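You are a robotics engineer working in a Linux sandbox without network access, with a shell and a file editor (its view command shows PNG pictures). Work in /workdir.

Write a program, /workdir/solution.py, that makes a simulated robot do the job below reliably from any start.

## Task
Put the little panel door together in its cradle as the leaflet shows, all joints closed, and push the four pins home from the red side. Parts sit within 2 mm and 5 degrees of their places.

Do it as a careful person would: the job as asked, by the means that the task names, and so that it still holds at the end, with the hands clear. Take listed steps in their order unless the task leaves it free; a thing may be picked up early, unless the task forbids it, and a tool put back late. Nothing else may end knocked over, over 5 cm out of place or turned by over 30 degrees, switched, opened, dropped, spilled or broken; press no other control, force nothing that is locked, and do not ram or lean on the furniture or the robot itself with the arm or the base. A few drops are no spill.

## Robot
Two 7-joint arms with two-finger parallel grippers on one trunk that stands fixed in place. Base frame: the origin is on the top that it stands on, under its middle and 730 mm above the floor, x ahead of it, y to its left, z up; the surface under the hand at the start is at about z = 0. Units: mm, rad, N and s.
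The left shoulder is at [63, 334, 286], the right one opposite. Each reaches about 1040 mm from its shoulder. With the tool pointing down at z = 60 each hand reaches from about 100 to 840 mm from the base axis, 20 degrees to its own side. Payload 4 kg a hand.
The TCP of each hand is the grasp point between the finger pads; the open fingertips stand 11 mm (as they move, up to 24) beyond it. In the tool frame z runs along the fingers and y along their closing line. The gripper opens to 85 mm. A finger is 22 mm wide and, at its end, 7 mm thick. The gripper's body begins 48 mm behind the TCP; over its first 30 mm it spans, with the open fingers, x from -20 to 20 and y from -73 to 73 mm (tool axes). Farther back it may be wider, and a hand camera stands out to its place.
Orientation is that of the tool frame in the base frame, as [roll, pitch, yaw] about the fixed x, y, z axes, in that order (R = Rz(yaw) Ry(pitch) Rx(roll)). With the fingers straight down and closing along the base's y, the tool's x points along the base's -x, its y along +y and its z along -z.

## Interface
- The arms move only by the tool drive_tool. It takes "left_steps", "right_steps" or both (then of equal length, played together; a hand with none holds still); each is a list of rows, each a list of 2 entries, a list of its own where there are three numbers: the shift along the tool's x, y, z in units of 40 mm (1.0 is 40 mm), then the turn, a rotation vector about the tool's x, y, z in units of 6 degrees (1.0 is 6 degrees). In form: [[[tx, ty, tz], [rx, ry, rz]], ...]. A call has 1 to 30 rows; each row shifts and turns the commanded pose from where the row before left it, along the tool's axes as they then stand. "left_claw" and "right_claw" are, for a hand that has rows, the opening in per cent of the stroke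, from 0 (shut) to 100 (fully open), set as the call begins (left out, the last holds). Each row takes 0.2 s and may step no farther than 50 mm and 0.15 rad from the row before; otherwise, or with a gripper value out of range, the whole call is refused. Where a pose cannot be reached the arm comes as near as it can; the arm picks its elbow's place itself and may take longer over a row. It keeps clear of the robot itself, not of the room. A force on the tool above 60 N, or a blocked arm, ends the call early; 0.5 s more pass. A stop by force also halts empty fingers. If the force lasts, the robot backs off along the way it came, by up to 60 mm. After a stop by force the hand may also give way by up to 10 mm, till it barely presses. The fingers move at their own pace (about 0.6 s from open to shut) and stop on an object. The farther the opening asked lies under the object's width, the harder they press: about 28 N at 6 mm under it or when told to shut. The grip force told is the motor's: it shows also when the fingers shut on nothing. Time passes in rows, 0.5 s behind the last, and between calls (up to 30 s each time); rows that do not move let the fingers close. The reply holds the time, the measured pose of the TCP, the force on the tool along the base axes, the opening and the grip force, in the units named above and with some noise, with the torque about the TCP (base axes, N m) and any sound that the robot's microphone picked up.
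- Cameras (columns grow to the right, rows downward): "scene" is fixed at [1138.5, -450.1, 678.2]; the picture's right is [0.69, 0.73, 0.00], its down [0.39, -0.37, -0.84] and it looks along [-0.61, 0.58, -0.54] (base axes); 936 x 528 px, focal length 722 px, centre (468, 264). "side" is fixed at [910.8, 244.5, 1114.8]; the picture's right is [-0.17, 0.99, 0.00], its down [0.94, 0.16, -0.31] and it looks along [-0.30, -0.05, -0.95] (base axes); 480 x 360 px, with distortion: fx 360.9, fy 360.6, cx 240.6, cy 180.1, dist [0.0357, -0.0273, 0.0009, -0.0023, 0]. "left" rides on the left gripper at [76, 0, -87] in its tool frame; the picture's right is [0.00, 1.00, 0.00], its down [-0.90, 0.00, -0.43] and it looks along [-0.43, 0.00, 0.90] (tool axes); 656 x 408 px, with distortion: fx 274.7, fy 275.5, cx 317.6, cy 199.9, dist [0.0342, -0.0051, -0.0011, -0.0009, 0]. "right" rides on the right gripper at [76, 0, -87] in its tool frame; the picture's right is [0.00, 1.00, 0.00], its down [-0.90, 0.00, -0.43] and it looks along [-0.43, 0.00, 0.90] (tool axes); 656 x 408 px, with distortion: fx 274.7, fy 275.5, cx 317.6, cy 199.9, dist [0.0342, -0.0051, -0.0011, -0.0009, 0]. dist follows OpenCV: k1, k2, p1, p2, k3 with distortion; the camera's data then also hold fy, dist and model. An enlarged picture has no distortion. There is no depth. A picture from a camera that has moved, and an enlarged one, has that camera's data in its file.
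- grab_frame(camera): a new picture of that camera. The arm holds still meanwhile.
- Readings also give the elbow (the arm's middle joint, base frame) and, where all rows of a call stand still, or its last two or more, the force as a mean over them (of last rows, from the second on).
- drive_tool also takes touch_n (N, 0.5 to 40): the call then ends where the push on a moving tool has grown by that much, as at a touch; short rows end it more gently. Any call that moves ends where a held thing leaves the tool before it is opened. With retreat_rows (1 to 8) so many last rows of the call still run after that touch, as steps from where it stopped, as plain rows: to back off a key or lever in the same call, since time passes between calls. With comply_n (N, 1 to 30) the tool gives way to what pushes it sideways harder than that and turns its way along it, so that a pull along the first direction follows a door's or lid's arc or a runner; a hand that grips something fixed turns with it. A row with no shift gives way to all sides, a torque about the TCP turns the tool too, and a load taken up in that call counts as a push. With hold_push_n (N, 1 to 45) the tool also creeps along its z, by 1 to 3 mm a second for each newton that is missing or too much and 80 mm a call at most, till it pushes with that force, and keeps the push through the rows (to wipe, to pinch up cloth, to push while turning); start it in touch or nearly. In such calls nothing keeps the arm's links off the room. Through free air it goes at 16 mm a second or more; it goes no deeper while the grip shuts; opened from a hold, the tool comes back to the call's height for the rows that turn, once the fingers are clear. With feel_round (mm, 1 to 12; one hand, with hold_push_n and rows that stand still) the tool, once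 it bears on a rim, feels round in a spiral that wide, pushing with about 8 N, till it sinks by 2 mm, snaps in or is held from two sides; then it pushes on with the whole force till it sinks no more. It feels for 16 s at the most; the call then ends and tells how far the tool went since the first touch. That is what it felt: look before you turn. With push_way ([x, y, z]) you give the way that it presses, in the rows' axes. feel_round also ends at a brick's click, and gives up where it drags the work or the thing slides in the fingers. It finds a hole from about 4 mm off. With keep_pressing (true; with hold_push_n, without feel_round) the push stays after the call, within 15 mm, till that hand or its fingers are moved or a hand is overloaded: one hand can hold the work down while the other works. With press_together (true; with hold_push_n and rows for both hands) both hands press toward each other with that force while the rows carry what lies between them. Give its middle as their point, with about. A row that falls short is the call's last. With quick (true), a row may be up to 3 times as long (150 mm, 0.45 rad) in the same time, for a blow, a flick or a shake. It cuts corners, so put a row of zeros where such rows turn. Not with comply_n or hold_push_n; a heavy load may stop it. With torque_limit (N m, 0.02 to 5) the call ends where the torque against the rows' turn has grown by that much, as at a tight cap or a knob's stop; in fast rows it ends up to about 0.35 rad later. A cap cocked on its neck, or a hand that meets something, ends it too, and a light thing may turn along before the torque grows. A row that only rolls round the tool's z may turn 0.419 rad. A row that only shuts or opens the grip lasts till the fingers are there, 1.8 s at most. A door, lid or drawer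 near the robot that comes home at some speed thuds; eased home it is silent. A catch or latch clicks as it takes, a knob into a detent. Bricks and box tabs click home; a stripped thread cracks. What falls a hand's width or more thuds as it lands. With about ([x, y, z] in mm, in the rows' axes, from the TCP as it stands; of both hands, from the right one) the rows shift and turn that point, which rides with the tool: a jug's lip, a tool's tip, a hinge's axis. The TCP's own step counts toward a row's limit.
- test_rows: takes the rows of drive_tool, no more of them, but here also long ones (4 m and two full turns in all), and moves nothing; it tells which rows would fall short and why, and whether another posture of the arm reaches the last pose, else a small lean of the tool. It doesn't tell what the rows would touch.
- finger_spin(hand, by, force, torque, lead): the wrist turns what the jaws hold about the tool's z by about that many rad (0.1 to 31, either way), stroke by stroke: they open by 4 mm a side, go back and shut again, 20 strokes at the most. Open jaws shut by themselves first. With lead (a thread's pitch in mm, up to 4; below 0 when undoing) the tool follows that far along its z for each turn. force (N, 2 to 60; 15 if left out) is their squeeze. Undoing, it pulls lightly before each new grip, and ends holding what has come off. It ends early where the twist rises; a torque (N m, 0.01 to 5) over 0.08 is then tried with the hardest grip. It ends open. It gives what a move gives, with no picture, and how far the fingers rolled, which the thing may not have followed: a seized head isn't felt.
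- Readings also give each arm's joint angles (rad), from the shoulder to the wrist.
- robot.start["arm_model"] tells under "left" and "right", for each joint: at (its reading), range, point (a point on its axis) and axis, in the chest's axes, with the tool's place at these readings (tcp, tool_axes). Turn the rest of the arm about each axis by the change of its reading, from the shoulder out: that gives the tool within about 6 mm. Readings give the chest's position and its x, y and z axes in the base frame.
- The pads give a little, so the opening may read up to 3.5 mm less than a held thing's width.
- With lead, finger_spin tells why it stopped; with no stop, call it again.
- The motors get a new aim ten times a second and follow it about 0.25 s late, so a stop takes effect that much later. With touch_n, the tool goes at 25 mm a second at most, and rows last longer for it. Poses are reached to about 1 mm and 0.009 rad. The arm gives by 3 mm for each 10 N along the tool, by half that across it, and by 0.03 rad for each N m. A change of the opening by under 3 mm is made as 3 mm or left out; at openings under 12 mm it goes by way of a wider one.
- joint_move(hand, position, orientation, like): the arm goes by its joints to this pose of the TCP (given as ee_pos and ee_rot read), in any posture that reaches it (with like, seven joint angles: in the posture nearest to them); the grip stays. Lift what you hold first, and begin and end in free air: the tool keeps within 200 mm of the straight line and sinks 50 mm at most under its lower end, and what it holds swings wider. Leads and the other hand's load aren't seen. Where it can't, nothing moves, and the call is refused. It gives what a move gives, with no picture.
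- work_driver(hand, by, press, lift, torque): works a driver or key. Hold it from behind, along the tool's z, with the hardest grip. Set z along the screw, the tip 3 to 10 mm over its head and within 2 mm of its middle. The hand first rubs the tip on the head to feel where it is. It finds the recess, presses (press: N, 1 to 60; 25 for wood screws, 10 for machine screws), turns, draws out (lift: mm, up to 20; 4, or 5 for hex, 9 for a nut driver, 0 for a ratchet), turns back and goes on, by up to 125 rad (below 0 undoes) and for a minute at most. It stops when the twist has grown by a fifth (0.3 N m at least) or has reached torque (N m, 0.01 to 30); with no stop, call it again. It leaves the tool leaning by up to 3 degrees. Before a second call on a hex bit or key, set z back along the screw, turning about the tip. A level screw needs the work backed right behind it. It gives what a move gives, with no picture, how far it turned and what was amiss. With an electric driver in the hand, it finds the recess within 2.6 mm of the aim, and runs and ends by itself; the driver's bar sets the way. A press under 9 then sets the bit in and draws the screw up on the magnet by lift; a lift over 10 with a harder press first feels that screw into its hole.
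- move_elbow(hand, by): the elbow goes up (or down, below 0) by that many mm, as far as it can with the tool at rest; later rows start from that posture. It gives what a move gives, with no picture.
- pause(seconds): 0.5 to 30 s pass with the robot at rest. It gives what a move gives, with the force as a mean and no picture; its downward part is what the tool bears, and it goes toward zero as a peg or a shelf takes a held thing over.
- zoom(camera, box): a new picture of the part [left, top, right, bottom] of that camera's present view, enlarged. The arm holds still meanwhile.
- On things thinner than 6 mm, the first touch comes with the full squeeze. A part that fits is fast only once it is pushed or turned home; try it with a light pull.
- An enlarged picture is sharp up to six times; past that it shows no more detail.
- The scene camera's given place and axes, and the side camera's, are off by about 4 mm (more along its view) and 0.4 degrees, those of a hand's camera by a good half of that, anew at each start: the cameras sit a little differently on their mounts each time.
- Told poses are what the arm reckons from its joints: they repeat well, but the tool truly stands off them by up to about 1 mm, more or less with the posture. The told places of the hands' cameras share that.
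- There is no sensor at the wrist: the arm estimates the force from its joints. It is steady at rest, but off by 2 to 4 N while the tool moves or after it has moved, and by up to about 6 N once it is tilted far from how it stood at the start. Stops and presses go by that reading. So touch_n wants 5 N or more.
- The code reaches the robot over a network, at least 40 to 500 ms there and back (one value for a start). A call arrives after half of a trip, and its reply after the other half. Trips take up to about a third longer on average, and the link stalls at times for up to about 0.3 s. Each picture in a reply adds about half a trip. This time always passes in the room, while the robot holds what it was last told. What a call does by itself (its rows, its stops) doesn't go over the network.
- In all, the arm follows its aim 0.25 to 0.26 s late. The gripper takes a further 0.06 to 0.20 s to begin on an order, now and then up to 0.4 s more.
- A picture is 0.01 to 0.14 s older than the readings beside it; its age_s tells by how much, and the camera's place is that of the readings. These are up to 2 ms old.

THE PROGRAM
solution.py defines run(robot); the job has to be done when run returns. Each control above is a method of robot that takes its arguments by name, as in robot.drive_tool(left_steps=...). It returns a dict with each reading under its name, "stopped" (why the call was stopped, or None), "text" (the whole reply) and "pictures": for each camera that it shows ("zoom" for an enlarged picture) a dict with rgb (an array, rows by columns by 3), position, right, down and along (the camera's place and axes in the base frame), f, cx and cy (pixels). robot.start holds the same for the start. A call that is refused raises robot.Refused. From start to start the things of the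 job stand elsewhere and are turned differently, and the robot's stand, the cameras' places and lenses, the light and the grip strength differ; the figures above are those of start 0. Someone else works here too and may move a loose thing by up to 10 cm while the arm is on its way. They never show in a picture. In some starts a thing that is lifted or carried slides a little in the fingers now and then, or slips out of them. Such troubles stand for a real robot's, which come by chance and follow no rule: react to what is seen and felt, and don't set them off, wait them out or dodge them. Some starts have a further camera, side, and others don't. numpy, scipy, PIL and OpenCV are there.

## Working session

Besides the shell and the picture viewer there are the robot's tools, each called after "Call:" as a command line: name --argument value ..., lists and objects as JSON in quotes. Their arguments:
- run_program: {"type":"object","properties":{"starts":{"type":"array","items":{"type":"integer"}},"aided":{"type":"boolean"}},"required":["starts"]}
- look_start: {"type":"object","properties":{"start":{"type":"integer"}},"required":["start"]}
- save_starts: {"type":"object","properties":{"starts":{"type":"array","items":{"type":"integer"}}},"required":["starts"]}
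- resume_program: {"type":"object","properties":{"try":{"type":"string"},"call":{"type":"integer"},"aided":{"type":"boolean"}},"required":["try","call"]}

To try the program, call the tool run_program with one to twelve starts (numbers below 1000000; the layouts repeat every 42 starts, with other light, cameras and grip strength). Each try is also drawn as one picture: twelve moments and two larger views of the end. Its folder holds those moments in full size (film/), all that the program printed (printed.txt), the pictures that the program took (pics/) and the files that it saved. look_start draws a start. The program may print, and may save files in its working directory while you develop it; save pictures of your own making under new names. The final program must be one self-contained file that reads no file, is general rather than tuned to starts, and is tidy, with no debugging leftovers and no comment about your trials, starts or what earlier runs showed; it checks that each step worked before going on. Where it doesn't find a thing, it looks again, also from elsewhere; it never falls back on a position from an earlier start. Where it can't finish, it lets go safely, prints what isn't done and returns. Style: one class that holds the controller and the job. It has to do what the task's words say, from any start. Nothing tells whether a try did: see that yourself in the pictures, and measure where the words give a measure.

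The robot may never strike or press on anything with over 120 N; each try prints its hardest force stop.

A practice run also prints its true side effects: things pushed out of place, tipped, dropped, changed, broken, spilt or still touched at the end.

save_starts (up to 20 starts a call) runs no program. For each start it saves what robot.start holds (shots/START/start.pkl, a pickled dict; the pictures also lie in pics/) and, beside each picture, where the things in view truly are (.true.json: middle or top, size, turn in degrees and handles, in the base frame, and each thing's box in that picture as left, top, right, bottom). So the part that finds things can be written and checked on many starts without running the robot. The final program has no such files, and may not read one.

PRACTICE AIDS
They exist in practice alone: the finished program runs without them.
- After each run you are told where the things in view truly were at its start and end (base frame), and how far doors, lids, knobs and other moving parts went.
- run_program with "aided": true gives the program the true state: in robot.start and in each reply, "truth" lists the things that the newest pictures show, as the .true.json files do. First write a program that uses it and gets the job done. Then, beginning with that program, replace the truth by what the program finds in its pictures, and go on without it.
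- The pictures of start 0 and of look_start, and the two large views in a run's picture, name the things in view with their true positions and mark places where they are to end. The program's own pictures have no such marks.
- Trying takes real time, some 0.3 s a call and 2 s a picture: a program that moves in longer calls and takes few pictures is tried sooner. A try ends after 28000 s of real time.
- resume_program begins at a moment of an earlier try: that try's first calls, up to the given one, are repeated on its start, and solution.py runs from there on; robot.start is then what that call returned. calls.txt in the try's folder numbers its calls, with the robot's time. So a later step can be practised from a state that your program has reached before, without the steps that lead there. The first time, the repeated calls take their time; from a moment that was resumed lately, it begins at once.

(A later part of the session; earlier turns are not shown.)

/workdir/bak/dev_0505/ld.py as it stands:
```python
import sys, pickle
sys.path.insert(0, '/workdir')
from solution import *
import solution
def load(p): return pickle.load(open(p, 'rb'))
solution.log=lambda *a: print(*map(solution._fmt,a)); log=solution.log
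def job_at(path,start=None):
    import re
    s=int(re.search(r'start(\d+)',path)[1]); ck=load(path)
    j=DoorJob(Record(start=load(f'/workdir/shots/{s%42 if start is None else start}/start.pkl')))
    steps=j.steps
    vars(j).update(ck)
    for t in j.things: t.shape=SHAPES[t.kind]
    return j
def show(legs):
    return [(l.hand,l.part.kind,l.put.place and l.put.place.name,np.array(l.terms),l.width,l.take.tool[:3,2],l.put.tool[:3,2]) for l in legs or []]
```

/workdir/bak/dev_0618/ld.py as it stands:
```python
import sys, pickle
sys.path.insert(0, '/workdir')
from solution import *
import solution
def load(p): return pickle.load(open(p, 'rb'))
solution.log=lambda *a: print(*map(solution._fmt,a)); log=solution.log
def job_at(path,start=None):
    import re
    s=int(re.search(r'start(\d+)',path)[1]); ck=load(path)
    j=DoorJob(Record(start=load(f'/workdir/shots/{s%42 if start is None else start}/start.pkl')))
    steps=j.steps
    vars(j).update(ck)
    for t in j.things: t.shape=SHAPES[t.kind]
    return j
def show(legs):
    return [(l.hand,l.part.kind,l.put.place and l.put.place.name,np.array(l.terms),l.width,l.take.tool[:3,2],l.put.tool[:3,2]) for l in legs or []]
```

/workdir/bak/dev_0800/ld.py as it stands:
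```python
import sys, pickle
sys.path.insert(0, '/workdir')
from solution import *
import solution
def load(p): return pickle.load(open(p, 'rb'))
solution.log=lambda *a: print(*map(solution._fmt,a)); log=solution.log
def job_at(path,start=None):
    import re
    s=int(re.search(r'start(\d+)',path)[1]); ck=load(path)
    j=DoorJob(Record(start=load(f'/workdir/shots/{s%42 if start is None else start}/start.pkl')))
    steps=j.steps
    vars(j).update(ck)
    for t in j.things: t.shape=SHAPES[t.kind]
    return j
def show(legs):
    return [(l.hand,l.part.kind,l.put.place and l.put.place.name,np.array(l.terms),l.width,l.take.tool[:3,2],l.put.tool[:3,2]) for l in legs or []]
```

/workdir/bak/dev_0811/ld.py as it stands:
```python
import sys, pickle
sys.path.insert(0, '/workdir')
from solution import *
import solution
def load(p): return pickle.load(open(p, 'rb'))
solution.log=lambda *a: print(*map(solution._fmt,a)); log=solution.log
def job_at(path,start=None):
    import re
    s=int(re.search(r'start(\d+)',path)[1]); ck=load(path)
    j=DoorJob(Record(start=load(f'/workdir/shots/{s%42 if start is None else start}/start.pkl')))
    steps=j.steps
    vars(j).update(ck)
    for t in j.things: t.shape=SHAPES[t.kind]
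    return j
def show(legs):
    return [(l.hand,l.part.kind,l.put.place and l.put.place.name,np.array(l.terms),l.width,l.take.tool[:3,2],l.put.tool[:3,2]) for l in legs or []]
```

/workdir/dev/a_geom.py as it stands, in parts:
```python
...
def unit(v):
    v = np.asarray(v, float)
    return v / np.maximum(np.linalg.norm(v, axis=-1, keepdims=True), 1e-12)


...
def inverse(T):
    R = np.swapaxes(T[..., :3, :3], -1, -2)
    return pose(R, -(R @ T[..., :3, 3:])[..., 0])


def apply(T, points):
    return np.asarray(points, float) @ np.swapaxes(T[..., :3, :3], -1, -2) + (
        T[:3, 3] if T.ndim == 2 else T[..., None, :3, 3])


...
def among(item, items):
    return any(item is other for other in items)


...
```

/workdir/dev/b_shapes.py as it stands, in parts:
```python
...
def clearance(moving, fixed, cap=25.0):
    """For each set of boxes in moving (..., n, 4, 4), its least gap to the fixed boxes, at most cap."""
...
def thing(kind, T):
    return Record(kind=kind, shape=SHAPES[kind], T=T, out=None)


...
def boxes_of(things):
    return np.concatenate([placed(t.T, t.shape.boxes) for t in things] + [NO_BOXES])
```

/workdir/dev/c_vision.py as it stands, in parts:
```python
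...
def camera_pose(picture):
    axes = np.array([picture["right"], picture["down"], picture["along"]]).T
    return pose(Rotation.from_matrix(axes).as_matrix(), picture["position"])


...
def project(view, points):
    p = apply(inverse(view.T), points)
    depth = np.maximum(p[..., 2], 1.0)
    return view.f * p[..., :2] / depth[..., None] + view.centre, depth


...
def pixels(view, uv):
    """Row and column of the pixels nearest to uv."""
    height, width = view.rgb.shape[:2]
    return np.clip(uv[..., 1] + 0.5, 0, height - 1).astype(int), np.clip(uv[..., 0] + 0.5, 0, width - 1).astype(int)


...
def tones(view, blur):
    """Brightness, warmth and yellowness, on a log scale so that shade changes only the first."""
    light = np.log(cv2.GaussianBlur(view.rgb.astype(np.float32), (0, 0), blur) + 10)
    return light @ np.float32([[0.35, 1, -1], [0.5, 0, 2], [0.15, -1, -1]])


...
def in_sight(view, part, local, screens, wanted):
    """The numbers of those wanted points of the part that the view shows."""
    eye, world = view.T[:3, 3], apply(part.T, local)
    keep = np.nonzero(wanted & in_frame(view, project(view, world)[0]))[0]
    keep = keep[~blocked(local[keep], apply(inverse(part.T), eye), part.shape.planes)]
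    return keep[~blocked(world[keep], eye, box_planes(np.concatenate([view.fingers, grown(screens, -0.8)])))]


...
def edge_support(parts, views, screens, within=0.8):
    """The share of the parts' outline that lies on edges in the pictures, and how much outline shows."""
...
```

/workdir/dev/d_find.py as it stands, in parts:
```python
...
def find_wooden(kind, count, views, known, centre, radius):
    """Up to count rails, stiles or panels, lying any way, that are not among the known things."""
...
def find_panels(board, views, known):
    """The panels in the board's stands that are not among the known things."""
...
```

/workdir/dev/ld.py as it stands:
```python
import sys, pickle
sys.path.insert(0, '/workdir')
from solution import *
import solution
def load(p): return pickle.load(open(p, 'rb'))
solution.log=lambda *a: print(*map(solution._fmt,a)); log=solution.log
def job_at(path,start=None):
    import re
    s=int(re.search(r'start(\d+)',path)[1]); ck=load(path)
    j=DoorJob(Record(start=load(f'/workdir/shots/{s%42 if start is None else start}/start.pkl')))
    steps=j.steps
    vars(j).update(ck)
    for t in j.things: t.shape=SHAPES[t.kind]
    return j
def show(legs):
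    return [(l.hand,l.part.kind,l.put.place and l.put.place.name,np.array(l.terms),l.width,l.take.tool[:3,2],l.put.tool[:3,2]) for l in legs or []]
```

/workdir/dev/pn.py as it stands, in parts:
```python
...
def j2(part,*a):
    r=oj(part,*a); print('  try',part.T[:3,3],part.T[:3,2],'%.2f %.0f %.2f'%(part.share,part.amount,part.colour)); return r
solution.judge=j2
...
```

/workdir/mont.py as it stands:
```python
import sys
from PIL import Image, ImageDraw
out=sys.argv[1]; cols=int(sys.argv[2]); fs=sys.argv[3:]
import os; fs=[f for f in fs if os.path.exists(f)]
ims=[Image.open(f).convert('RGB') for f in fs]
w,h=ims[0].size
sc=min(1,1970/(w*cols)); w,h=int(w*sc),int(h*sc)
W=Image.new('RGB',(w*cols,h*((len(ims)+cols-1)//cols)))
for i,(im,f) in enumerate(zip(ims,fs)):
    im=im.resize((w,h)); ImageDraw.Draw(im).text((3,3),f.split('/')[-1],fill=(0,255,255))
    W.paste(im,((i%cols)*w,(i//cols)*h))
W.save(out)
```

View /workdir/runs/031_start47/film.png

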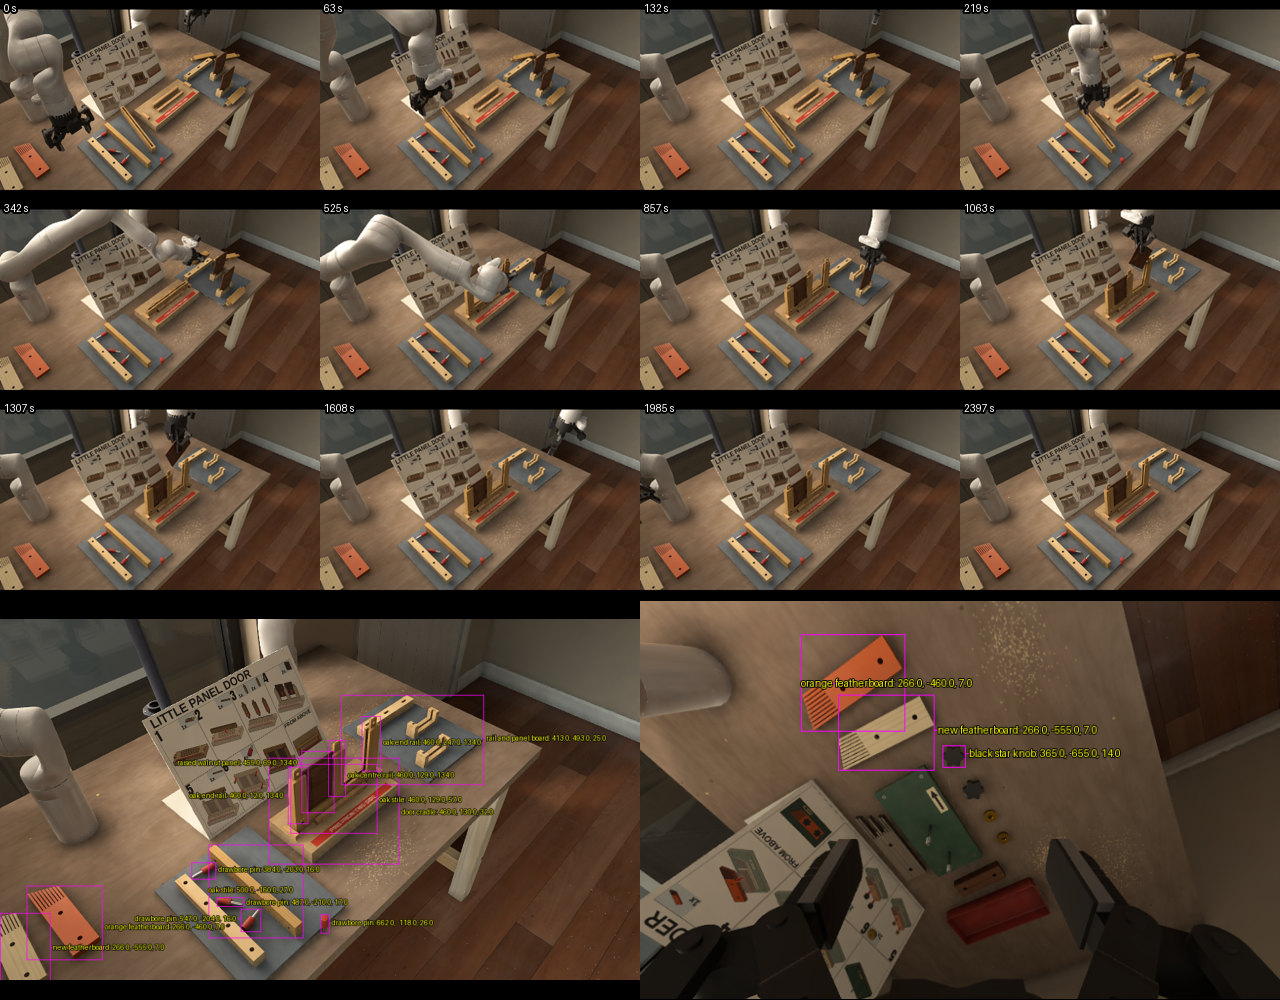

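```bash
cd /workdir/runs/031_start47 && python3 ../../mont.py /tmp/m.png 3 o_369_hover.jpg o_405_hover.jpg o_422_hover.jpg o_432_own.jpg o_432_far.jpg s_477_second_panel.jpg; awk '$1>632' log.txt | grep -E "PLAN|FAILED|SLIPPED|STOPPED|gone|door found|PRESS|DRAG|SCOOP|REFUSED|found|hover|closed|scoop|panel" | cut -c1-150 | head -30; sed -n 372,378p calls.txt | cut -c1-260
```

```text
636 RETRY second panel
649 RETRY second panel
662 RETRY second panel
675 RETRY second panel
688 RETRY second panel
701 RETRY second panel
704 FAILED panel
704 CHECKPOINT second panel 1423.90
704 PLAN second panel ((left second panel [0.0 0.0 8.1] 13.80 [0.0 0.0 -1.0] [-0.0 -0.0 -1.0])) 0.80 1423.90
707 FAILED panel
707 CHECKPOINT second panel 1434.40
707 PLAN second panel ((left second panel [0.0 0.0 8.1] 13.80 [-0.0 -0.0 -1.0] [0.0 0.0 -1.0])) 0.80 1434.40
721 RETRY second panel
734 RETRY second panel
747 RETRY second panel
760 RETRY second panel
773 RETRY second panel
786 RETRY second panel
789 FAILED panel
789 CHECKPOINT second panel 1593.20
789 PLAN second panel ((left None [0.0 0.0 0.0] 13.80 [0.0 0.0 -1.0] [-0.0 -0.0 -1.0]) (left second panel [0.8 0.0 1.1] 13.80 [-0.0 0.5 -0.9] [0.0 -0.
790 STOPPED joint_move stopped (left hand): the held thing left the tool; the commanded pose is now the measured one
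790 FAILED panel
790 SLIPPED panel [548.4 367.5 283.9] 0.00
791 TRUTH-OFF raised walnut panel [1309.0 356.0 -723.0] 35.00 90 999
792 search left [548.4 367.5 0.0] Counter({'panel': 1})
805 panel 0.27 510.66 -0.66
805 panel 0.20 577.20 0.62
805 search left [690.1 405.1 0.4] Counter({'panel': 1})
811 panel 0.28 626.74 -0.71
372 854.1 s drive_tool
373 856.5 s drive_tool
374 858.4 s joint_move
375 858.8 s zoom
376 860.3 s drive_tool
377 862.0 s drive_tool
378 863.6 s drive_tool
```

View /tmp/m.png

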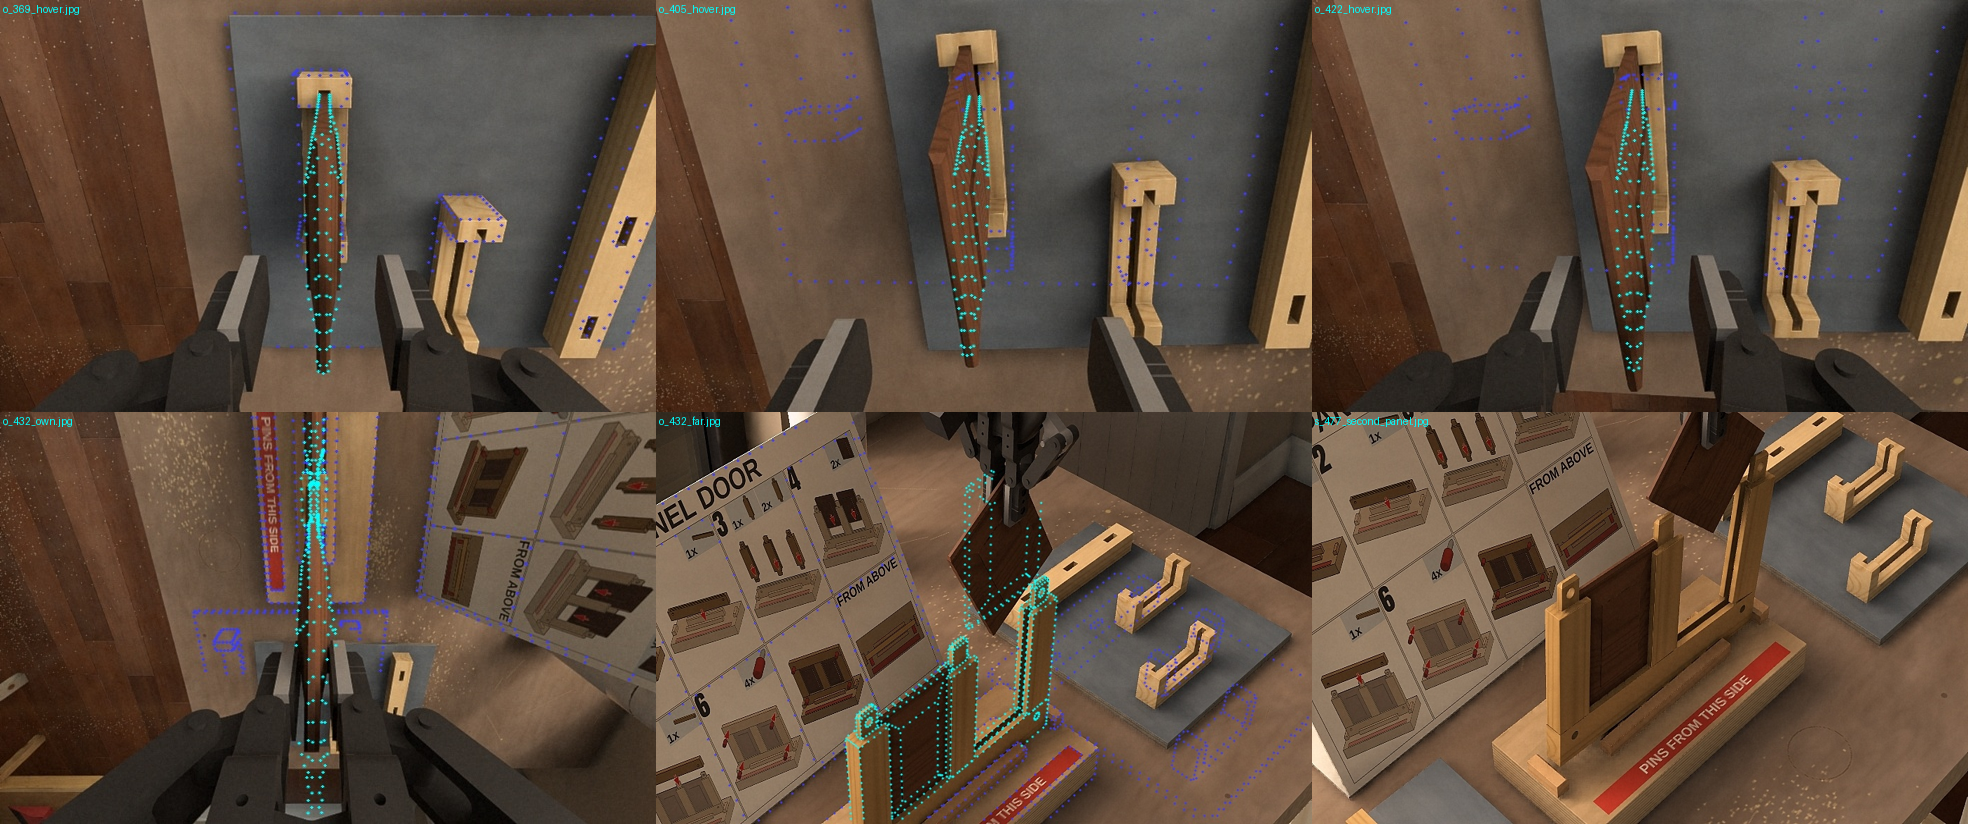

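```bash
cd /workdir && cat > dev/st1.py <<'E'
import glob,re,numpy as np,collections,sys
held=collections.defaultdict(list); big=[]; stand=[]; hov=collections.defaultdict(list); found=collections.defaultdict(list)
for d in sorted(glob.glob('/workdir/runs/03[01]_*')+glob.glob('/workdir/runs/028_*')):
    L=open(d+'/log.txt').read().split('\n'); kind=None
    if d.endswith('47'): continue
    for i,l in enumerate(L):
        w=l.split()
        if len(w)<2: continue
        if w[1]=='hover':
            kind=' '.join(x for x in w[2:4] if x.isalpha()); hov[kind].append(float(w[-3]))
        if w[1]=='found':
            found[' '.join(x for x in w[2:4] if x.isalpha())].append((float(w[-3]),float(w[-1])))
        if w[1]=='panel' and int(w[0])<100: stand.append(float(w[2]))
        if w[1]=='part' and 'RESULT' not in L[i+1]:
            n=list(map(float,re.findall(r'-?\d+\.\d+',l))); v=np.array(n[6:]).reshape(-1,2)
            held[kind].append((v[:,0]@v[:,1])/max(v[:,1].sum(),1e-6))
            if np.linalg.norm(n[:3])>6 or np.linalg.norm(n[3:6])>6: big.append((d[-11:],w[0],kind,n[:6],round(held[kind][-1],2)))
for k,v in held.items(): print('held',k,len(v),np.sort(v)[:8].round(2),np.median(v).round(2))
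for k,v in hov.items(): print('hover',k,len(v),np.sort(v)[:10].round(2),np.median(v).round(2))
for k,v in found.items(): print('found',k,len(v),np.sort(np.array(v)[:,0])[:8],np.sort(np.array(v)[:,1])[:8])
print('stand',np.sort(stand)[:10],np.median(stand))
for b in big: print(b)
E
python3 dev/st1.py; awk '$1<=194' runs/031_start44/log.txt | cut -c1-140 | grep -v identify; grep -E "found|gone|Stuck|search" runs/031_start44/log.txt | awk '$1>500' | grep -v search | head
```

```text
held stile 244 [0.7  0.71 0.72 0.72 0.74 0.75 0.75 0.75] 0.84
held end rail 196 [0.52 0.63 0.65 0.65 0.66 0.67 0.69 0.69] 0.8
held centre rail 93 [0.66 0.68 0.74 0.74 0.75 0.76 0.76 0.76] 0.83
held panel 224 [0.22 0.22 0.29 0.55 0.57 0.59 0.6  0.6 ] 0.74
held pin 260 [0.63 0.68 0.68 0.69 0.7  0.71 0.71 0.72] 0.84
hover stile 132 [0.79 0.8  0.82 0.84 0.84 0.84 0.85 0.85 0.86 0.86] 0.93
hover end rail 178 [0.67 0.68 0.7  0.7  0.72 0.74 0.74 0.75 0.78 0.79] 0.88
hover centre rail 98 [0.5  0.51 0.53 0.54 0.58 0.59 0.59 0.61 0.62 0.63] 0.86
hover panel 136 [0.34 0.39 0.4  0.41 0.41 0.43 0.43 0.49 0.53 0.57] 0.71
hover pin 347 [0.   0.05 0.29 0.68 0.68 0.7  0.71 0.71 0.72 0.72] 0.82
found stile 66 [0.75 0.75 0.77 0.77 0.77 0.78 0.78 0.78] [0.05 0.09 0.1  0.11 0.26 0.28 0.3  0.31]
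found pin 143 [0.6  0.69 0.69 0.69 0.7  0.7  0.7  0.7 ] [0.31 0.47 0.48 0.48 0.49 0.49 0.5  0.5 ]
found panel 68 [0.39 0.41 0.51 0.54 0.55 0.55 0.56 0.58] [0.22 0.63 0.68 0.68 0.68 0.72 0.74 0.77]
found end rail 49 [0.6  0.67 0.69 0.7  0.72 0.72 0.72 0.72] [0.25 0.29 0.31 0.31 0.35 0.39 0.45 0.45]
found centre rail 62 [0.61 0.65 0.67 0.67 0.69 0.69 0.69 0.69] [0.15 0.21 0.23 0.25 0.27 0.3  0.31 0.31]
stand [0.54 0.55 0.55 0.56 0.58 0.59 0.6  0.6  0.61 0.61] 0.67
('028_start13', '220', 'panel', [2.5, -6.3, -0.6, -2.3, -0.6, -0.3], np.float64(0.78))
('028_start14', '112', 'stile', [-1.0, -0.2, -6.5, -2.8, 0.0, -0.0], np.float64(0.84))
('028_start22', '342', 'panel', [-6.0, 5.2, 1.0, -0.8, -0.2, 0.1], np.float64(0.72))
('028_start22', '346', 'panel', [-5.0, 4.1, 4.4, 7.1, 8.8, 0.0], np.float64(0.62))
('028_start22', '356', 'panel', [-4.3, 2.6, 4.1, 7.5, 9.8, -0.0], np.float64(0.57))
('/028_start7', '474', 'pin', [-12.8, 1.6, 3.2, 1.2, 6.4, 1.8], np.float64(0.72))
('/028_start8', '90', 'stile', [-0.5, 7.6, -3.3, 1.4, 0.6, -0.2], np.float64(0.78))
('030_start10', '497', 'pin', [-3.2, -0.1, 5.3, 3.0, 3.3, 1.4], np.float64(0.84))
('030_start17', '88', 'stile', [-1.1, 0.4, -7.0, 2.3, 1.9, -0.2], np.float64(0.89))
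('030_start21', '194', 'end rail', [6.3, -0.1, -11.7, -0.0, 11.1, -0.6], np.float64(0.63))
('030_start23', '277', 'panel', [-0.7, -0.8, -6.2, -0.1, 0.0, 0.2], np.float64(0.77))
('031_start20', '318', 'panel', [1.2, -1.7, -6.8, 0.2, 0.3, -0.1], np.float64(0.73))
('031_start26', '98', 'stile', [0.8, -0.3, -6.2, -0.3, -0.1, -0.1], np.float64(0.79))
('031_start44', '485', 'end rail', [-1.3, -0.7, -9.5, 0.4, -0.9, 0.0], np.float64(0.71))
9 cradle left 0.75 3.93
9 leaflet left 0.52 6.50
9 rail board left 0.69 8.47
14 cradle right 0.80 12.12
14 stile board right 0.77 8.26
20 calibrated right (0.81 0.47) [2.0 1.0 0.6]
32 found stile [311.4 -150.6 26.6] 0.87 1061.17 0.41
32 found stile [258.0 -196.0 27.0] 0.90 569.19 0.46
32 found pin [163.6 -163.1 16.4] 0.75 112.77 0.71
32 found pin [160.7 -289.6 16.5] 0.74 108.41 0.65
32 found pin [191.8 -219.8 16.7] 0.73 108.18 0.60
32 found pin [332.0 -119.5 14.9] 0.71 114.84 0.57
39 calibrated left (0.72 0.45) [0.8 1.0 2.4]
51 panel 0.59 549.46 0.97
51 panel 0.58 569.62 0.96
51 found panel [689.0 262.8 77.2] 0.59 549.46 0.97
51 found panel [707.3 140.7 77.7] 0.58 569.62 0.96
51 search left [658.8 236.5 -0.0] Counter({'rail': 3})
61 search left [762.0 347.0 -0.4] Counter({'rail': 3})
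67 search left [777.2 84.7 -0.3] Counter({'rail': 3})
71 search left [499.3 343.9 -0.3] Counter({'rail': 3})
77 search left [514.5 81.7 -0.3] Counter({'rail': 3})
83 CHECKPOINT survey 189.90
83 PLAN bottom stile ((left bottom stile [1.8 0.0 2.8] 18 [-0.0 0.0 -1.0] [-0.0 0.0 -1.0])) 0.80 189.90
86 hover stile [0.6 -0.2 0.4][-0.1 -0.1 0.0] 0.85 217.17 -0.83
88     advance True 0.94 [0.1 0.4 1.0] 41.10
89 hover stile [0.2 -0.2 0.5][-0.2 0.0 -0.0] 0.89 218.77 -0.87
93     advance True 1.33 [0.3 -0.8 0.5] 41.10
94 closed [-0.4 0.0 -0.4][0.0 0.1 0.2] 17.90 [0.0 -1.3 1.3]
99   door [0.1 -0.0 -0.2][-0.0 -0.0 0.0] (0.79 142.19) False
99   scene [3.1 2.8 4.2][0.7 0.4 -0.0] 0.74 402.04
99   part [0.2 0.7 -0.6][-0.3 0.3 0.0] ((0.80 193.46) (0.85 208.31))
99   room 2.49
100     advance True 0.39 [-1.3 -0.7 -1.7] 17.90
102   door [0.3 -0.2 0.1][-0.0 -0.0 0.0] (0.77 149.68) False
102   scene [-0.4 0.2 -0.6][0.0 -0.0 -0.0] 0.70 377.62
102   part [0.1 -0.3 -0.2][0.1 -0.1 -0.0] ((0.82 193.33) (0.85 207.86))
106     advance True 0.50 [-0.6 0.5 -0.5] 17.90
107     advance True 0.35 [-0.5 -0.1 -1.4] 17.90
108     advance False 7.77 [-0.7 -0.4 0.6] 17.90
110   door [-0.2 0.1 -0.2][-0.0 0.0 0.0] (0.79 152.16) False
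110   scene [-0.0 -0.2 0.2][-0.0 0.1 0.0] 0.75 357.98
110   part [-0.2 0.0 -0.7][0.0 0.0 -0.0] ((0.86 192.95) (0.80 180.65))
110   misfit -7 0.32
113 TRUTH-OFF oak end rail [466.0 345.0 10.0] 28.00 91 999
113 TRUTH-OFF oak centre rail [767.0 304.0 18.0] 28.00 90 999
113 TRUTH-OFF oak end rail [623.0 191.0 18.0] -94.00 90 999
114   door [0.3 0.1 0.5][-0.0 0.0 0.1] (0.78 481.12) False
114   scene [-0.5 -0.1 -0.8][0.0 0.0 -0.0] 0.77 635.51
114   part [0.1 -0.1 0.0][0.1 0.0 -0.0] ((0.83 211.62) (0.79 214.25))
114 RESULT bottom stile 0.81 0.23 ([0.2 -0.1] [0.3 0.3]) st[0,0,57]/0
114 CHECKPOINT bottom stile 234.90
114 search left [658.8 236.5 -0.0] Counter({'rail': 3})
125 search left [762.0 347.0 -0.4] Counter({'rail': 3})
131 search left [777.2 84.7 -0.3] Counter({'rail': 3})
135 search left [499.3 343.9 -0.3] Counter({'rail': 3})
141 search left [514.5 81.7 -0.3] Counter({'rail': 3})
147 search left [623.0 476.6 -0.4] Counter({'rail': 3})
153 search left [900.9 217.4 -0.4] Counter({'rail': 3})
155 search left [375.5 211.3 -0.3] Counter({'rail': 3})
161 search right [653.4 -47.9 -0.3] Counter({'rail': 3})
168 found centre rail [482.0 -32.6 90.3] 0.67 339.28 0.32
176 found end rail [623.1 186.9 22.6] 0.74 134.63 0.60
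180 search right [390.7 -51.0 -0.2] Counter({'rail': 1})
186 found end rail [466.4 346.2 9.8] 0.72 83.97 0.76
194 PLAN centre rail () -1.50 424.80
194 CHECKPOINT centre rail 424.80
194 PLAN centre rail ((right centre rail [0.2 0.1 0.0] 18.00 [-0.5 0.6 -0.7] [-0.2 0.7 -0.7])) 0.80 424.80
565 found centre rail [479.7 -9.6 106.6] 0.61 231.68 0.32
842 found centre rail [459.1 37.6 89.2] 0.69 204.99 0.50
```

```bash
cd /workdir/dev && cat lm.py | head -30; python3 - <<'E'
from ld import *
vs,th=load('/workdir/runs/031_start44/board_051.pkl')
vr,_=load('/workdir/runs/031_start44/board_032.pkl')
ims=[vs[0].rgb,vs[2].rgb,vr[0].rgb]
ims+= [cv2.imread('/workdir/runs/031_start44/'+f)[...,::-1] for f in ('o_086_hover.jpg','o_211_hover.jpg','o_225_hover.jpg')]
cv2.imwrite('/tmp/m.png',np.vstack([np.hstack(ims[:3]),np.hstack(ims[3:])])[...,::-1])
E
```

```text
from ld import *
import json, glob
from PIL import Image
def zviews(run, n=40):
    out=[]
    for f in sorted(glob.glob(run+'/pics/*_zoom.json'))[:n]:
        p=json.load(open(f)); p['rgb']=np.array(Image.open(f[:-4]+'png').convert('RGB'))
        T=camera_pose(p); 
        mount=pose(np.array([(0,1,0),(-.9026,0,-.4305),(-.4305,0,.9026)]).T,(76,0,-87))
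        tool=T@inverse(mount)
        v=view_of(p,pose(),placed(tool,finger_boxes(85))); v.name=f[-13:-10]; out.append(v)
    return out
def draw(v,things,name):
    im=v.rgb.copy()
    for t in things:
        line=outline(v,t,NO_BOXES)
        for u in line.uv: cv2.circle(im,tuple(np.round(u*8).astype(int)),7,(0,255,255),-1,cv2.LINE_AA,3)
    cv2.imwrite(name,im[...,::-1])
if __name__=='__main__':
    V=zviews('/workdir/runs/028_start10')
    print([v.name for v in V])
    R=V[3:5]
    b=find_standing('stile board',R,[]); print(b.T[:3,3],b.share,b.amount,b.colour,b.score)
    for i,v in enumerate(R): draw(v,[b],f'/tmp/a{i}.png')
    R=V[3:5]+V[8:11]
    b=find_standing('stile board',R,[]); print(b.T[:3,3],b.share,b.amount,b.colour,b.score)
    for i,v in enumerate(R[1:]): draw(v,[b],f'/tmp/a{i+2}.png')
```

View /tmp/m.png

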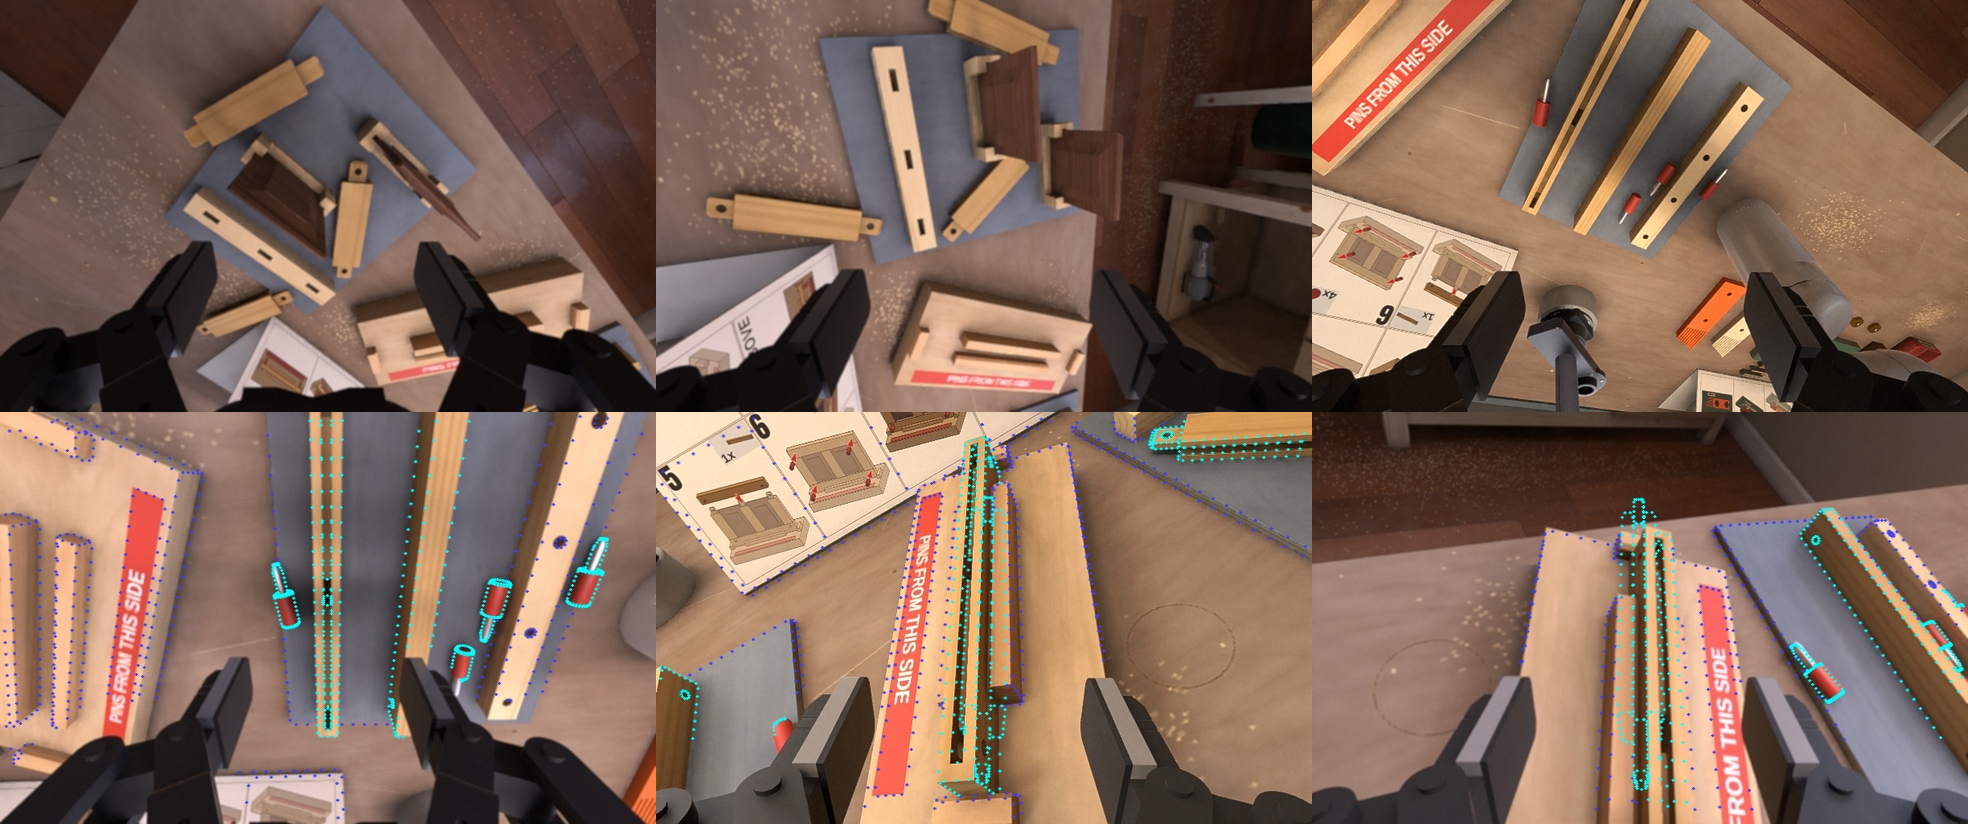

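```bash
cd /workdir/dev && cat > col.py <<'E'
from ld import *
import glob
solution.log=lambda *a:None
rows=[]; seen=set()
for d in sorted(glob.glob('/workdir/runs/03[01]_*')+glob.glob('/workdir/runs/028_*')):
    s=int(d.split('start')[1])
    if s in seen: continue
    cks=sorted(glob.glob(d+'/ck_*.pkl'),key=lambda f:int(f.split('_')[-1][:-4]))
    if not cks: continue
    seen.add(s)
    ck=load(cks[0]); things=ck['things']
    for t in things: t.shape=SHAPES[t.kind]
    for f,hand in zip(sorted(glob.glob(d+'/board_*.pkl')),('right','left')):
        vs,_=load(f); col={k:[] for k in range(8)}
        for v in vs:
            for t in things:
                if t.kind=='leaflet': continue
                form=t.shape; toward=unit(apply(inverse(t.T),v.T[:3,3])-form.spots)
                k=in_sight(v,t,form.spots,boxes_of([o for o in things if o is not t]),((toward*form.spot_normals).sum(1)>0.25)&((form.spot_normals@t.T[2,:3]>0.7)|(t.kind=='panel')))
                tone=tones(v,1.0)[pixels(v,project(v,apply(t.T,form.spots[k]))[0])]
                for c,x in zip(form.spot_colours[k],tone): col[c].append(x)
        st=[]
        for n in range(1,4):
            pass
        rows.append((s,hand,{k:np.median(x,0) for k,x in col.items() if len(x)>15}))
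        p=[q for q in sorted(glob.glob(d+'/pics/*_%s.png'%hand))][:1]
        if p:
            im=cv2.imread(p[0])[...,::-1]; t=tones(Record(rgb=im,cache={}),1.0)[:250].reshape(-1,3); rows[-1][2]['start']=np.median(t,0)
        rows[-1][2]['all']=np.median(np.concatenate([tones(v,1.0)[::6,::6].reshape(-1,3) for v in vs]),0)
pickle.dump(rows,open('/tmp/col.pkl','wb'))
E
python3 col.py; python3 - <<'E'
import pickle,numpy as np
np.set_printoptions(precision=2,suppress=True,linewidth=200)
rows=pickle.load(open('/tmp/col.pkl','rb')); print(len(rows))
N={0:'oak',1:'beech',2:'grey',3:'red',4:'walnut','start':'start','all':'all'}
for ref in (None,2,1,'all','start',(1,2)):
    print('ref',ref)
    for k,n in N.items():
        x=np.array([r[2][k]-(0 if ref is None else (r[2][1]+r[2][2])/2 if ref==(1,2) else r[2][ref]) for r in rows if k in r[2] and (ref in (None,(1,2)) or ref in r[2])])
        if len(x) and k!=ref: print('  %-7s'%n,len(x),'mean',x.mean(0),'sd',x.std(0),'min',x.min(0),'max',x.max(0))
for r in rows:
    if r[0] in (44,10): print(r)
E
```

```text
58
ref None
  oak     57 mean [5.11 0.72 0.22] sd [0.2  0.12 0.03] min [4.62 0.42 0.15] max [5.45 0.93 0.27]
  beech   58 mean [5.22 0.52 0.11] sd [0.14 0.08 0.04] min [ 4.9   0.29 -0.03] max [5.51 0.68 0.2 ]
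  grey    58 mean [4.72 0.06 0.01] sd [0.2  0.07 0.03] min [ 4.34 -0.1  -0.11] max [5.17 0.19 0.05]
  red     40 mean [ 4.83  0.94 -0.52] sd [0.17 0.15 0.16] min [ 4.51  0.45 -0.69] max [ 5.19  1.11 -0.04]
  walnut  31 mean [ 4.25  0.74 -0.07] sd [0.14 0.07 0.03] min [ 3.88  0.59 -0.2 ] max [ 4.59  0.92 -0.01]
  start   58 mean [4.87 0.48 0.02] sd [0.18 0.07 0.03] min [ 4.44  0.33 -0.1 ] max [5.32 0.71 0.07]
  all     58 mean [4.71 0.46 0.01] sd [0.23 0.06 0.03] min [ 4.29  0.3  -0.12] max [5.22 0.59 0.07]
ref 2
  oak     57 mean [0.38 0.65 0.21] sd [0.09 0.12 0.02] min [0.18 0.25 0.17] max [0.63 0.79 0.27]
  beech   58 mean [0.5  0.46 0.1 ] sd [0.12 0.09 0.02] min [0.15 0.12 0.07] max [0.7  0.55 0.17]
  red     40 mean [ 0.05  0.87 -0.53] sd [0.15 0.15 0.15] min [-0.14  0.46 -0.68] max [ 0.46  1.02 -0.06]
  walnut  31 mean [-0.37  0.68 -0.09] sd [0.23 0.07 0.02] min [-0.91  0.53 -0.12] max [ 0.23  0.82 -0.04]
  start   58 mean [0.15 0.41 0.01] sd [0.13 0.04 0.02] min [-0.34  0.35 -0.09] max [0.4  0.6  0.03]
  all     58 mean [-0.01  0.4   0.  ] sd [0.07 0.02 0.01] min [-0.17  0.35 -0.02] max [0.11 0.45 0.02]
ref 1
  oak     57 mean [-0.11  0.2   0.1 ] sd [0.14 0.09 0.02] min [-0.4  -0.06  0.05] max [0.31 0.49 0.16]
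  grey    58 mean [-0.5  -0.46 -0.1 ] sd [0.12 0.09 0.02] min [-0.7  -0.55 -0.17] max [-0.15 -0.12 -0.07]
  red     40 mean [-0.4   0.42 -0.64] sd [0.15 0.14 0.16] min [-0.65 -0.06 -0.79] max [-0.11  0.59 -0.15]
  walnut  31 mean [-0.93  0.22 -0.18] sd [0.23 0.07 0.03] min [-1.33  0.08 -0.28] max [-0.32  0.35 -0.15]
  start   58 mean [-0.35 -0.04 -0.09] sd [0.12 0.08 0.03] min [-0.83 -0.14 -0.21] max [-0.14  0.29 -0.04]
  all     58 mean [-0.51 -0.06 -0.1 ] sd [0.16 0.08 0.02] min [-0.76 -0.15 -0.17] max [-0.13  0.25 -0.06]
ref all
  oak     57 mean [0.39 0.26 0.2 ] sd [0.09 0.11 0.02] min [ 0.19 -0.11  0.18] max [0.6  0.38 0.25]
  beech   58 mean [0.51 0.06 0.1 ] sd [0.16 0.08 0.02] min [ 0.13 -0.25  0.06] max [0.76 0.15 0.17]
  grey    58 mean [ 0.01 -0.4  -0.  ] sd [0.07 0.02 0.01] min [-0.11 -0.45 -0.02] max [ 0.17 -0.35  0.02]
  red     40 mean [ 0.04  0.48 -0.54] sd [0.2  0.15 0.16] min [-0.2   0.05 -0.67] max [ 0.5   0.63 -0.06]
  walnut  31 mean [-0.31  0.28 -0.08] sd [0.22 0.07 0.01] min [-1.    0.14 -0.11] max [ 0.21  0.42 -0.05]
  start   58 mean [0.16 0.02 0.01] sd [0.17 0.04 0.02] min [-0.35 -0.05 -0.09] max [0.53 0.22 0.03]
ref start
  oak     57 mean [0.24 0.24 0.19] sd [0.17 0.12 0.02] min [-0.05 -0.16  0.16] max [0.76 0.43 0.29]
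  beech   58 mean [0.35 0.04 0.09] sd [0.12 0.08 0.03] min [ 0.14 -0.29  0.04] max [0.83 0.14 0.21]
  grey    58 mean [-0.15 -0.41 -0.01] sd [0.13 0.04 0.02] min [-0.4  -0.6  -0.03] max [ 0.34 -0.35  0.09]
  red     40 mean [-0.04  0.46 -0.54] sd [0.15 0.15 0.15] min [-0.32  0.02 -0.68] max [ 0.3   0.61 -0.07]
  walnut  31 mean [-0.59  0.27 -0.1 ] sd [0.25 0.06 0.02] min [-1.1   0.15 -0.14] max [ 0.11  0.4  -0.06]
  all     58 mean [-0.16 -0.02 -0.01] sd [0.17 0.04 0.02] min [-0.53 -0.22 -0.03] max [0.35 0.05 0.09]
ref (1, 2)
  oak     57 mean [0.13 0.42 0.15] sd [0.1  0.1  0.02] min [-0.11  0.19  0.13] max [0.45 0.63 0.21]
  beech   58 mean [0.25 0.23 0.05] sd [0.06 0.04 0.01] min [0.08 0.06 0.03] max [0.35 0.28 0.08]
  grey    58 mean [-0.25 -0.23 -0.05] sd [0.06 0.04 0.01] min [-0.35 -0.28 -0.08] max [-0.08 -0.06 -0.03]
  red     40 mean [-0.17  0.65 -0.59] sd [0.14 0.14 0.16] min [-0.39  0.2  -0.73] max [ 0.17  0.78 -0.1 ]
  walnut  31 mean [-0.65  0.45 -0.14] sd [0.22 0.06 0.02] min [-1.08  0.33 -0.2 ] max [-0.04  0.55 -0.1 ]
  start   58 mean [-0.1   0.19 -0.04] sd [0.12 0.05 0.02] min [-0.58  0.12 -0.15] max [ 0.09  0.38 -0.  ]
  all     58 mean [-0.26  0.17 -0.05] sd [0.11 0.04 0.01] min [-0.46  0.12 -0.09] max [-0.05  0.3  -0.02]
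(10, 'right', {0: array([5.38, 0.52, 0.27], dtype=float32), 1: array([5.43, 0.43, 0.15], dtype=float32), 2: array([5.11, 0.15, 0.02], dtype=float32), 3: array([ 4.99,  0.99, -0.52], dtype=float32), 4: array([ 4.19,  0.77, -0.01], dtype=float32), 6: array([5.29, 0.13, 0.01], dtype=float32), 'start': array([5.28, 0.49, 0.05], dtype=float32), 'all': array([5.19, 0.5 , 0.04], dtype=float32)})
(10, 'left', {0: array([5.2 , 0.85, 0.25], dtype=float32), 1: array([5.45, 0.42, 0.2 ], dtype=float32), 2: array([4.86, 0.15, 0.03], dtype=float32), 4: array([ 4.22,  0.72, -0.08], dtype=float32), 'start': array([5.04, 0.52, 0.05], dtype=float32), 'all': array([4.78, 0.54, 0.03], dtype=float32)})
(44, 'right', {0: array([5.27, 0.73, 0.18], dtype=float32), 1: array([5.35, 0.54, 0.1 ], dtype=float32), 2: array([ 4.8 ,  0.11, -0.02], dtype=float32), 3: array([ 4.7 ,  1.09, -0.68], dtype=float32), 6: array([ 5.16,  0.16, -0.01], dtype=float32), 'start': array([ 4.66,  0.6 , -0.04], dtype=float32), 'all': array([ 4.84,  0.49, -0.02], dtype=float32)})
(44, 'left', {1: array([ 5.28,  0.39, -0.03], dtype=float32), 2: array([ 4.7 , -0.08, -0.11], dtype=float32), 4: array([ 4.23,  0.59, -0.2 ], dtype=float32), 'start': array([ 4.91,  0.33, -0.1 ], dtype=float32), 'all': array([ 4.64,  0.3 , -0.12], dtype=float32)})
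```

```bash
cd /workdir/dev && cat > col2.py <<'E'
from ld import *
import glob,json
R=[]
for d in sorted(glob.glob('/workdir/runs/03[01]_*')+glob.glob('/workdir/runs/028_*')):
    cks=sorted(glob.glob(d+'/ck_*.pkl'),key=lambda f:int(f.split('_')[-1][:-4]))
    if not cks: continue
    things=load(cks[0])['things']
    for t in things: t.shape=SHAPES[t.kind]
    f=d+'/pics/000_scene'
    p=json.load(open(f+'.json')); p['rgb']=cv2.imread(f+'.png')[...,::-1]
    v=Record(rgb=p['rgb'],T=camera_pose(p),fingers=NO_BOXES,f=p['f'],centre=np.array([p['cx'],p['cy']]),cache={})
    x=[]
    for t in things:
        if 'board' in t.kind:
            form=t.shape; k=in_sight(v,t,form.spots,boxes_of([o for o in things if o is not t]),(form.spot_normals[:,2]>0.7)&(form.spot_colours==GREY))
            x+=list(tones(v,1.0)[pixels(v,project(v,apply(t.T,form.spots[k]))[0])])
    a=tones(v,1.0)
    R.append(np.r_[np.median(x,0)[1:],(np.median(x,0)-np.median(a,(0,1)))[1:],(np.median(x,0)-np.median(a[150:,150:700],(0,1)))[1:]])
R=np.array(R); print(R.mean(0),R.std(0),R.min(0),R.max(0),sep='\n')
E
python3 col2.py
cat > gh.py <<'E'
from ld import *
solution.log=lambda *a:None
def hidden(part,views,known):
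    near=[t for t in known if clearance(boxes_of([part]),boxes_of([t]),150)<120]
    if not near: return 0
    rest=boxes_of([t for t in known if not among(t,near)])
    (s0,a0),(s1,a1)=(edge_support(near,views,np.concatenate([rest,extra]),1.2) for extra in (NO_BOXES,boxes_of([part])))
    return s0*a0-s1*a1, a0-a1
for f,kind,n in (('031_start44/search_168','end rail',3),('031_start44/search_565','end rail',1),('031_start44/search_842','end rail',1),('031_start47/search_249','end rail',1),('030_start21/board_*','end rail',3),('030_start24/board_*','end rail',3),('030_start21/board_0[23]*','stile',2),('030_start17/board_0[23]*','stile',2),('031_start1/board_0[23]*','stile',2),('031_start1/board_*','end rail',3)):
    import glob
    g=sorted(glob.glob('/workdir/runs/'+f+'.pkl'))[-1]
    vs,th,*spot=load(g); known=[thing(*t) for t in th]
    centre=spot[0] if spot else [t for t in known if t.kind==('stile board' if kind=='stile' else 'rail board')][0].T[:3,3]
    if not spot and kind!='stile': known+=find_panels([t for t in known if t.kind=='rail board'][0],vs,known)
    for p in find_wooden(kind,n,vs,known,centre,450):
        print(f,p.kind,p.T[:3,3],'%.2f %.0f'%(p.share,p.amount),np.array(hidden(p,vs,known)))
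E
python3 gh.py
```

```text
[ 0.1   0.01 -0.37 -0.   -0.4   0.  ]
[0.06 0.03 0.03 0.01 0.04 0.01]
[-0.11 -0.06 -0.4  -0.02 -0.47 -0.01]
[ 0.23  0.07 -0.27  0.01 -0.31  0.03]
031_start44/search_168 centre rail [481.98 -32.58  90.29] 0.67 339 [136.06 200.51]
031_start44/search_168 end rail [623.09 186.95  22.64] 0.74 135 [0.45 5.82]
031_start44/search_565 centre rail [479.73  -9.62 106.6 ] 0.61 232 [103.2  138.75]
031_start44/search_842 centre rail [459.06  37.58  89.16] 0.69 205 [113.8  135.43]
031_start47/search_249 centre rail [664.7  403.47  15.11] 0.83 467 [ 21.32 116.69]
030_start21/board_* end rail [394.75 430.09  16.43] 0.82 431 [ 52.88 168.81]
030_start21/board_* end rail [594.49 393.45  36.44] 0.81 443 [17.84 94.08]
030_start21/board_* centre rail [569.04 366.8   18.73] 0.78 376 [ 9.36 82.99]
030_start24/board_* end rail [705.   393.91  19.63] 0.70 335 [ 6.52 60.77]
030_start24/board_* end rail [471.88 439.68  45.34] 0.67 483 [10.79 93.17]
030_start24/board_* centre rail [541.5  615.86  18.3 ] 0.67 426 [ 1.71 31.73]
030_start21/board_0[23]* stile [598.03 -32.39  28.01] 0.79 1007 [ 50.16 109.25]
030_start21/board_0[23]* stile [ 548.38 -126.23   27.71] 0.80 529 [ 1.49 11.37]
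030_start17/board_0[23]* stile [591.01 -87.93  27.8 ] 0.77 1044 [ 1.19 19.33]
030_start17/board_0[23]* stile [ 548.9  -125.4    27.98] 0.78 565 [0.63 9.54]
031_start1/board_0[23]* stile [603.13 -56.85  27.07] 0.84 1037 [ 2.56 14.68]
031_start1/board_0[23]* stile [ 559.03 -105.63   27.34] 0.82 533 [0.64 8.33]
031_start1/board_* end rail [505.81 363.47  18.66] 0.75 497 [ 2.33 30.87]
031_start1/board_* end rail [662.59 502.54  21.35] 0.79 405 [ 9.36 23.69]
031_start1/board_* centre rail [700.34 350.16  17.88] 0.83 382 [ 2.81 65.78]
```

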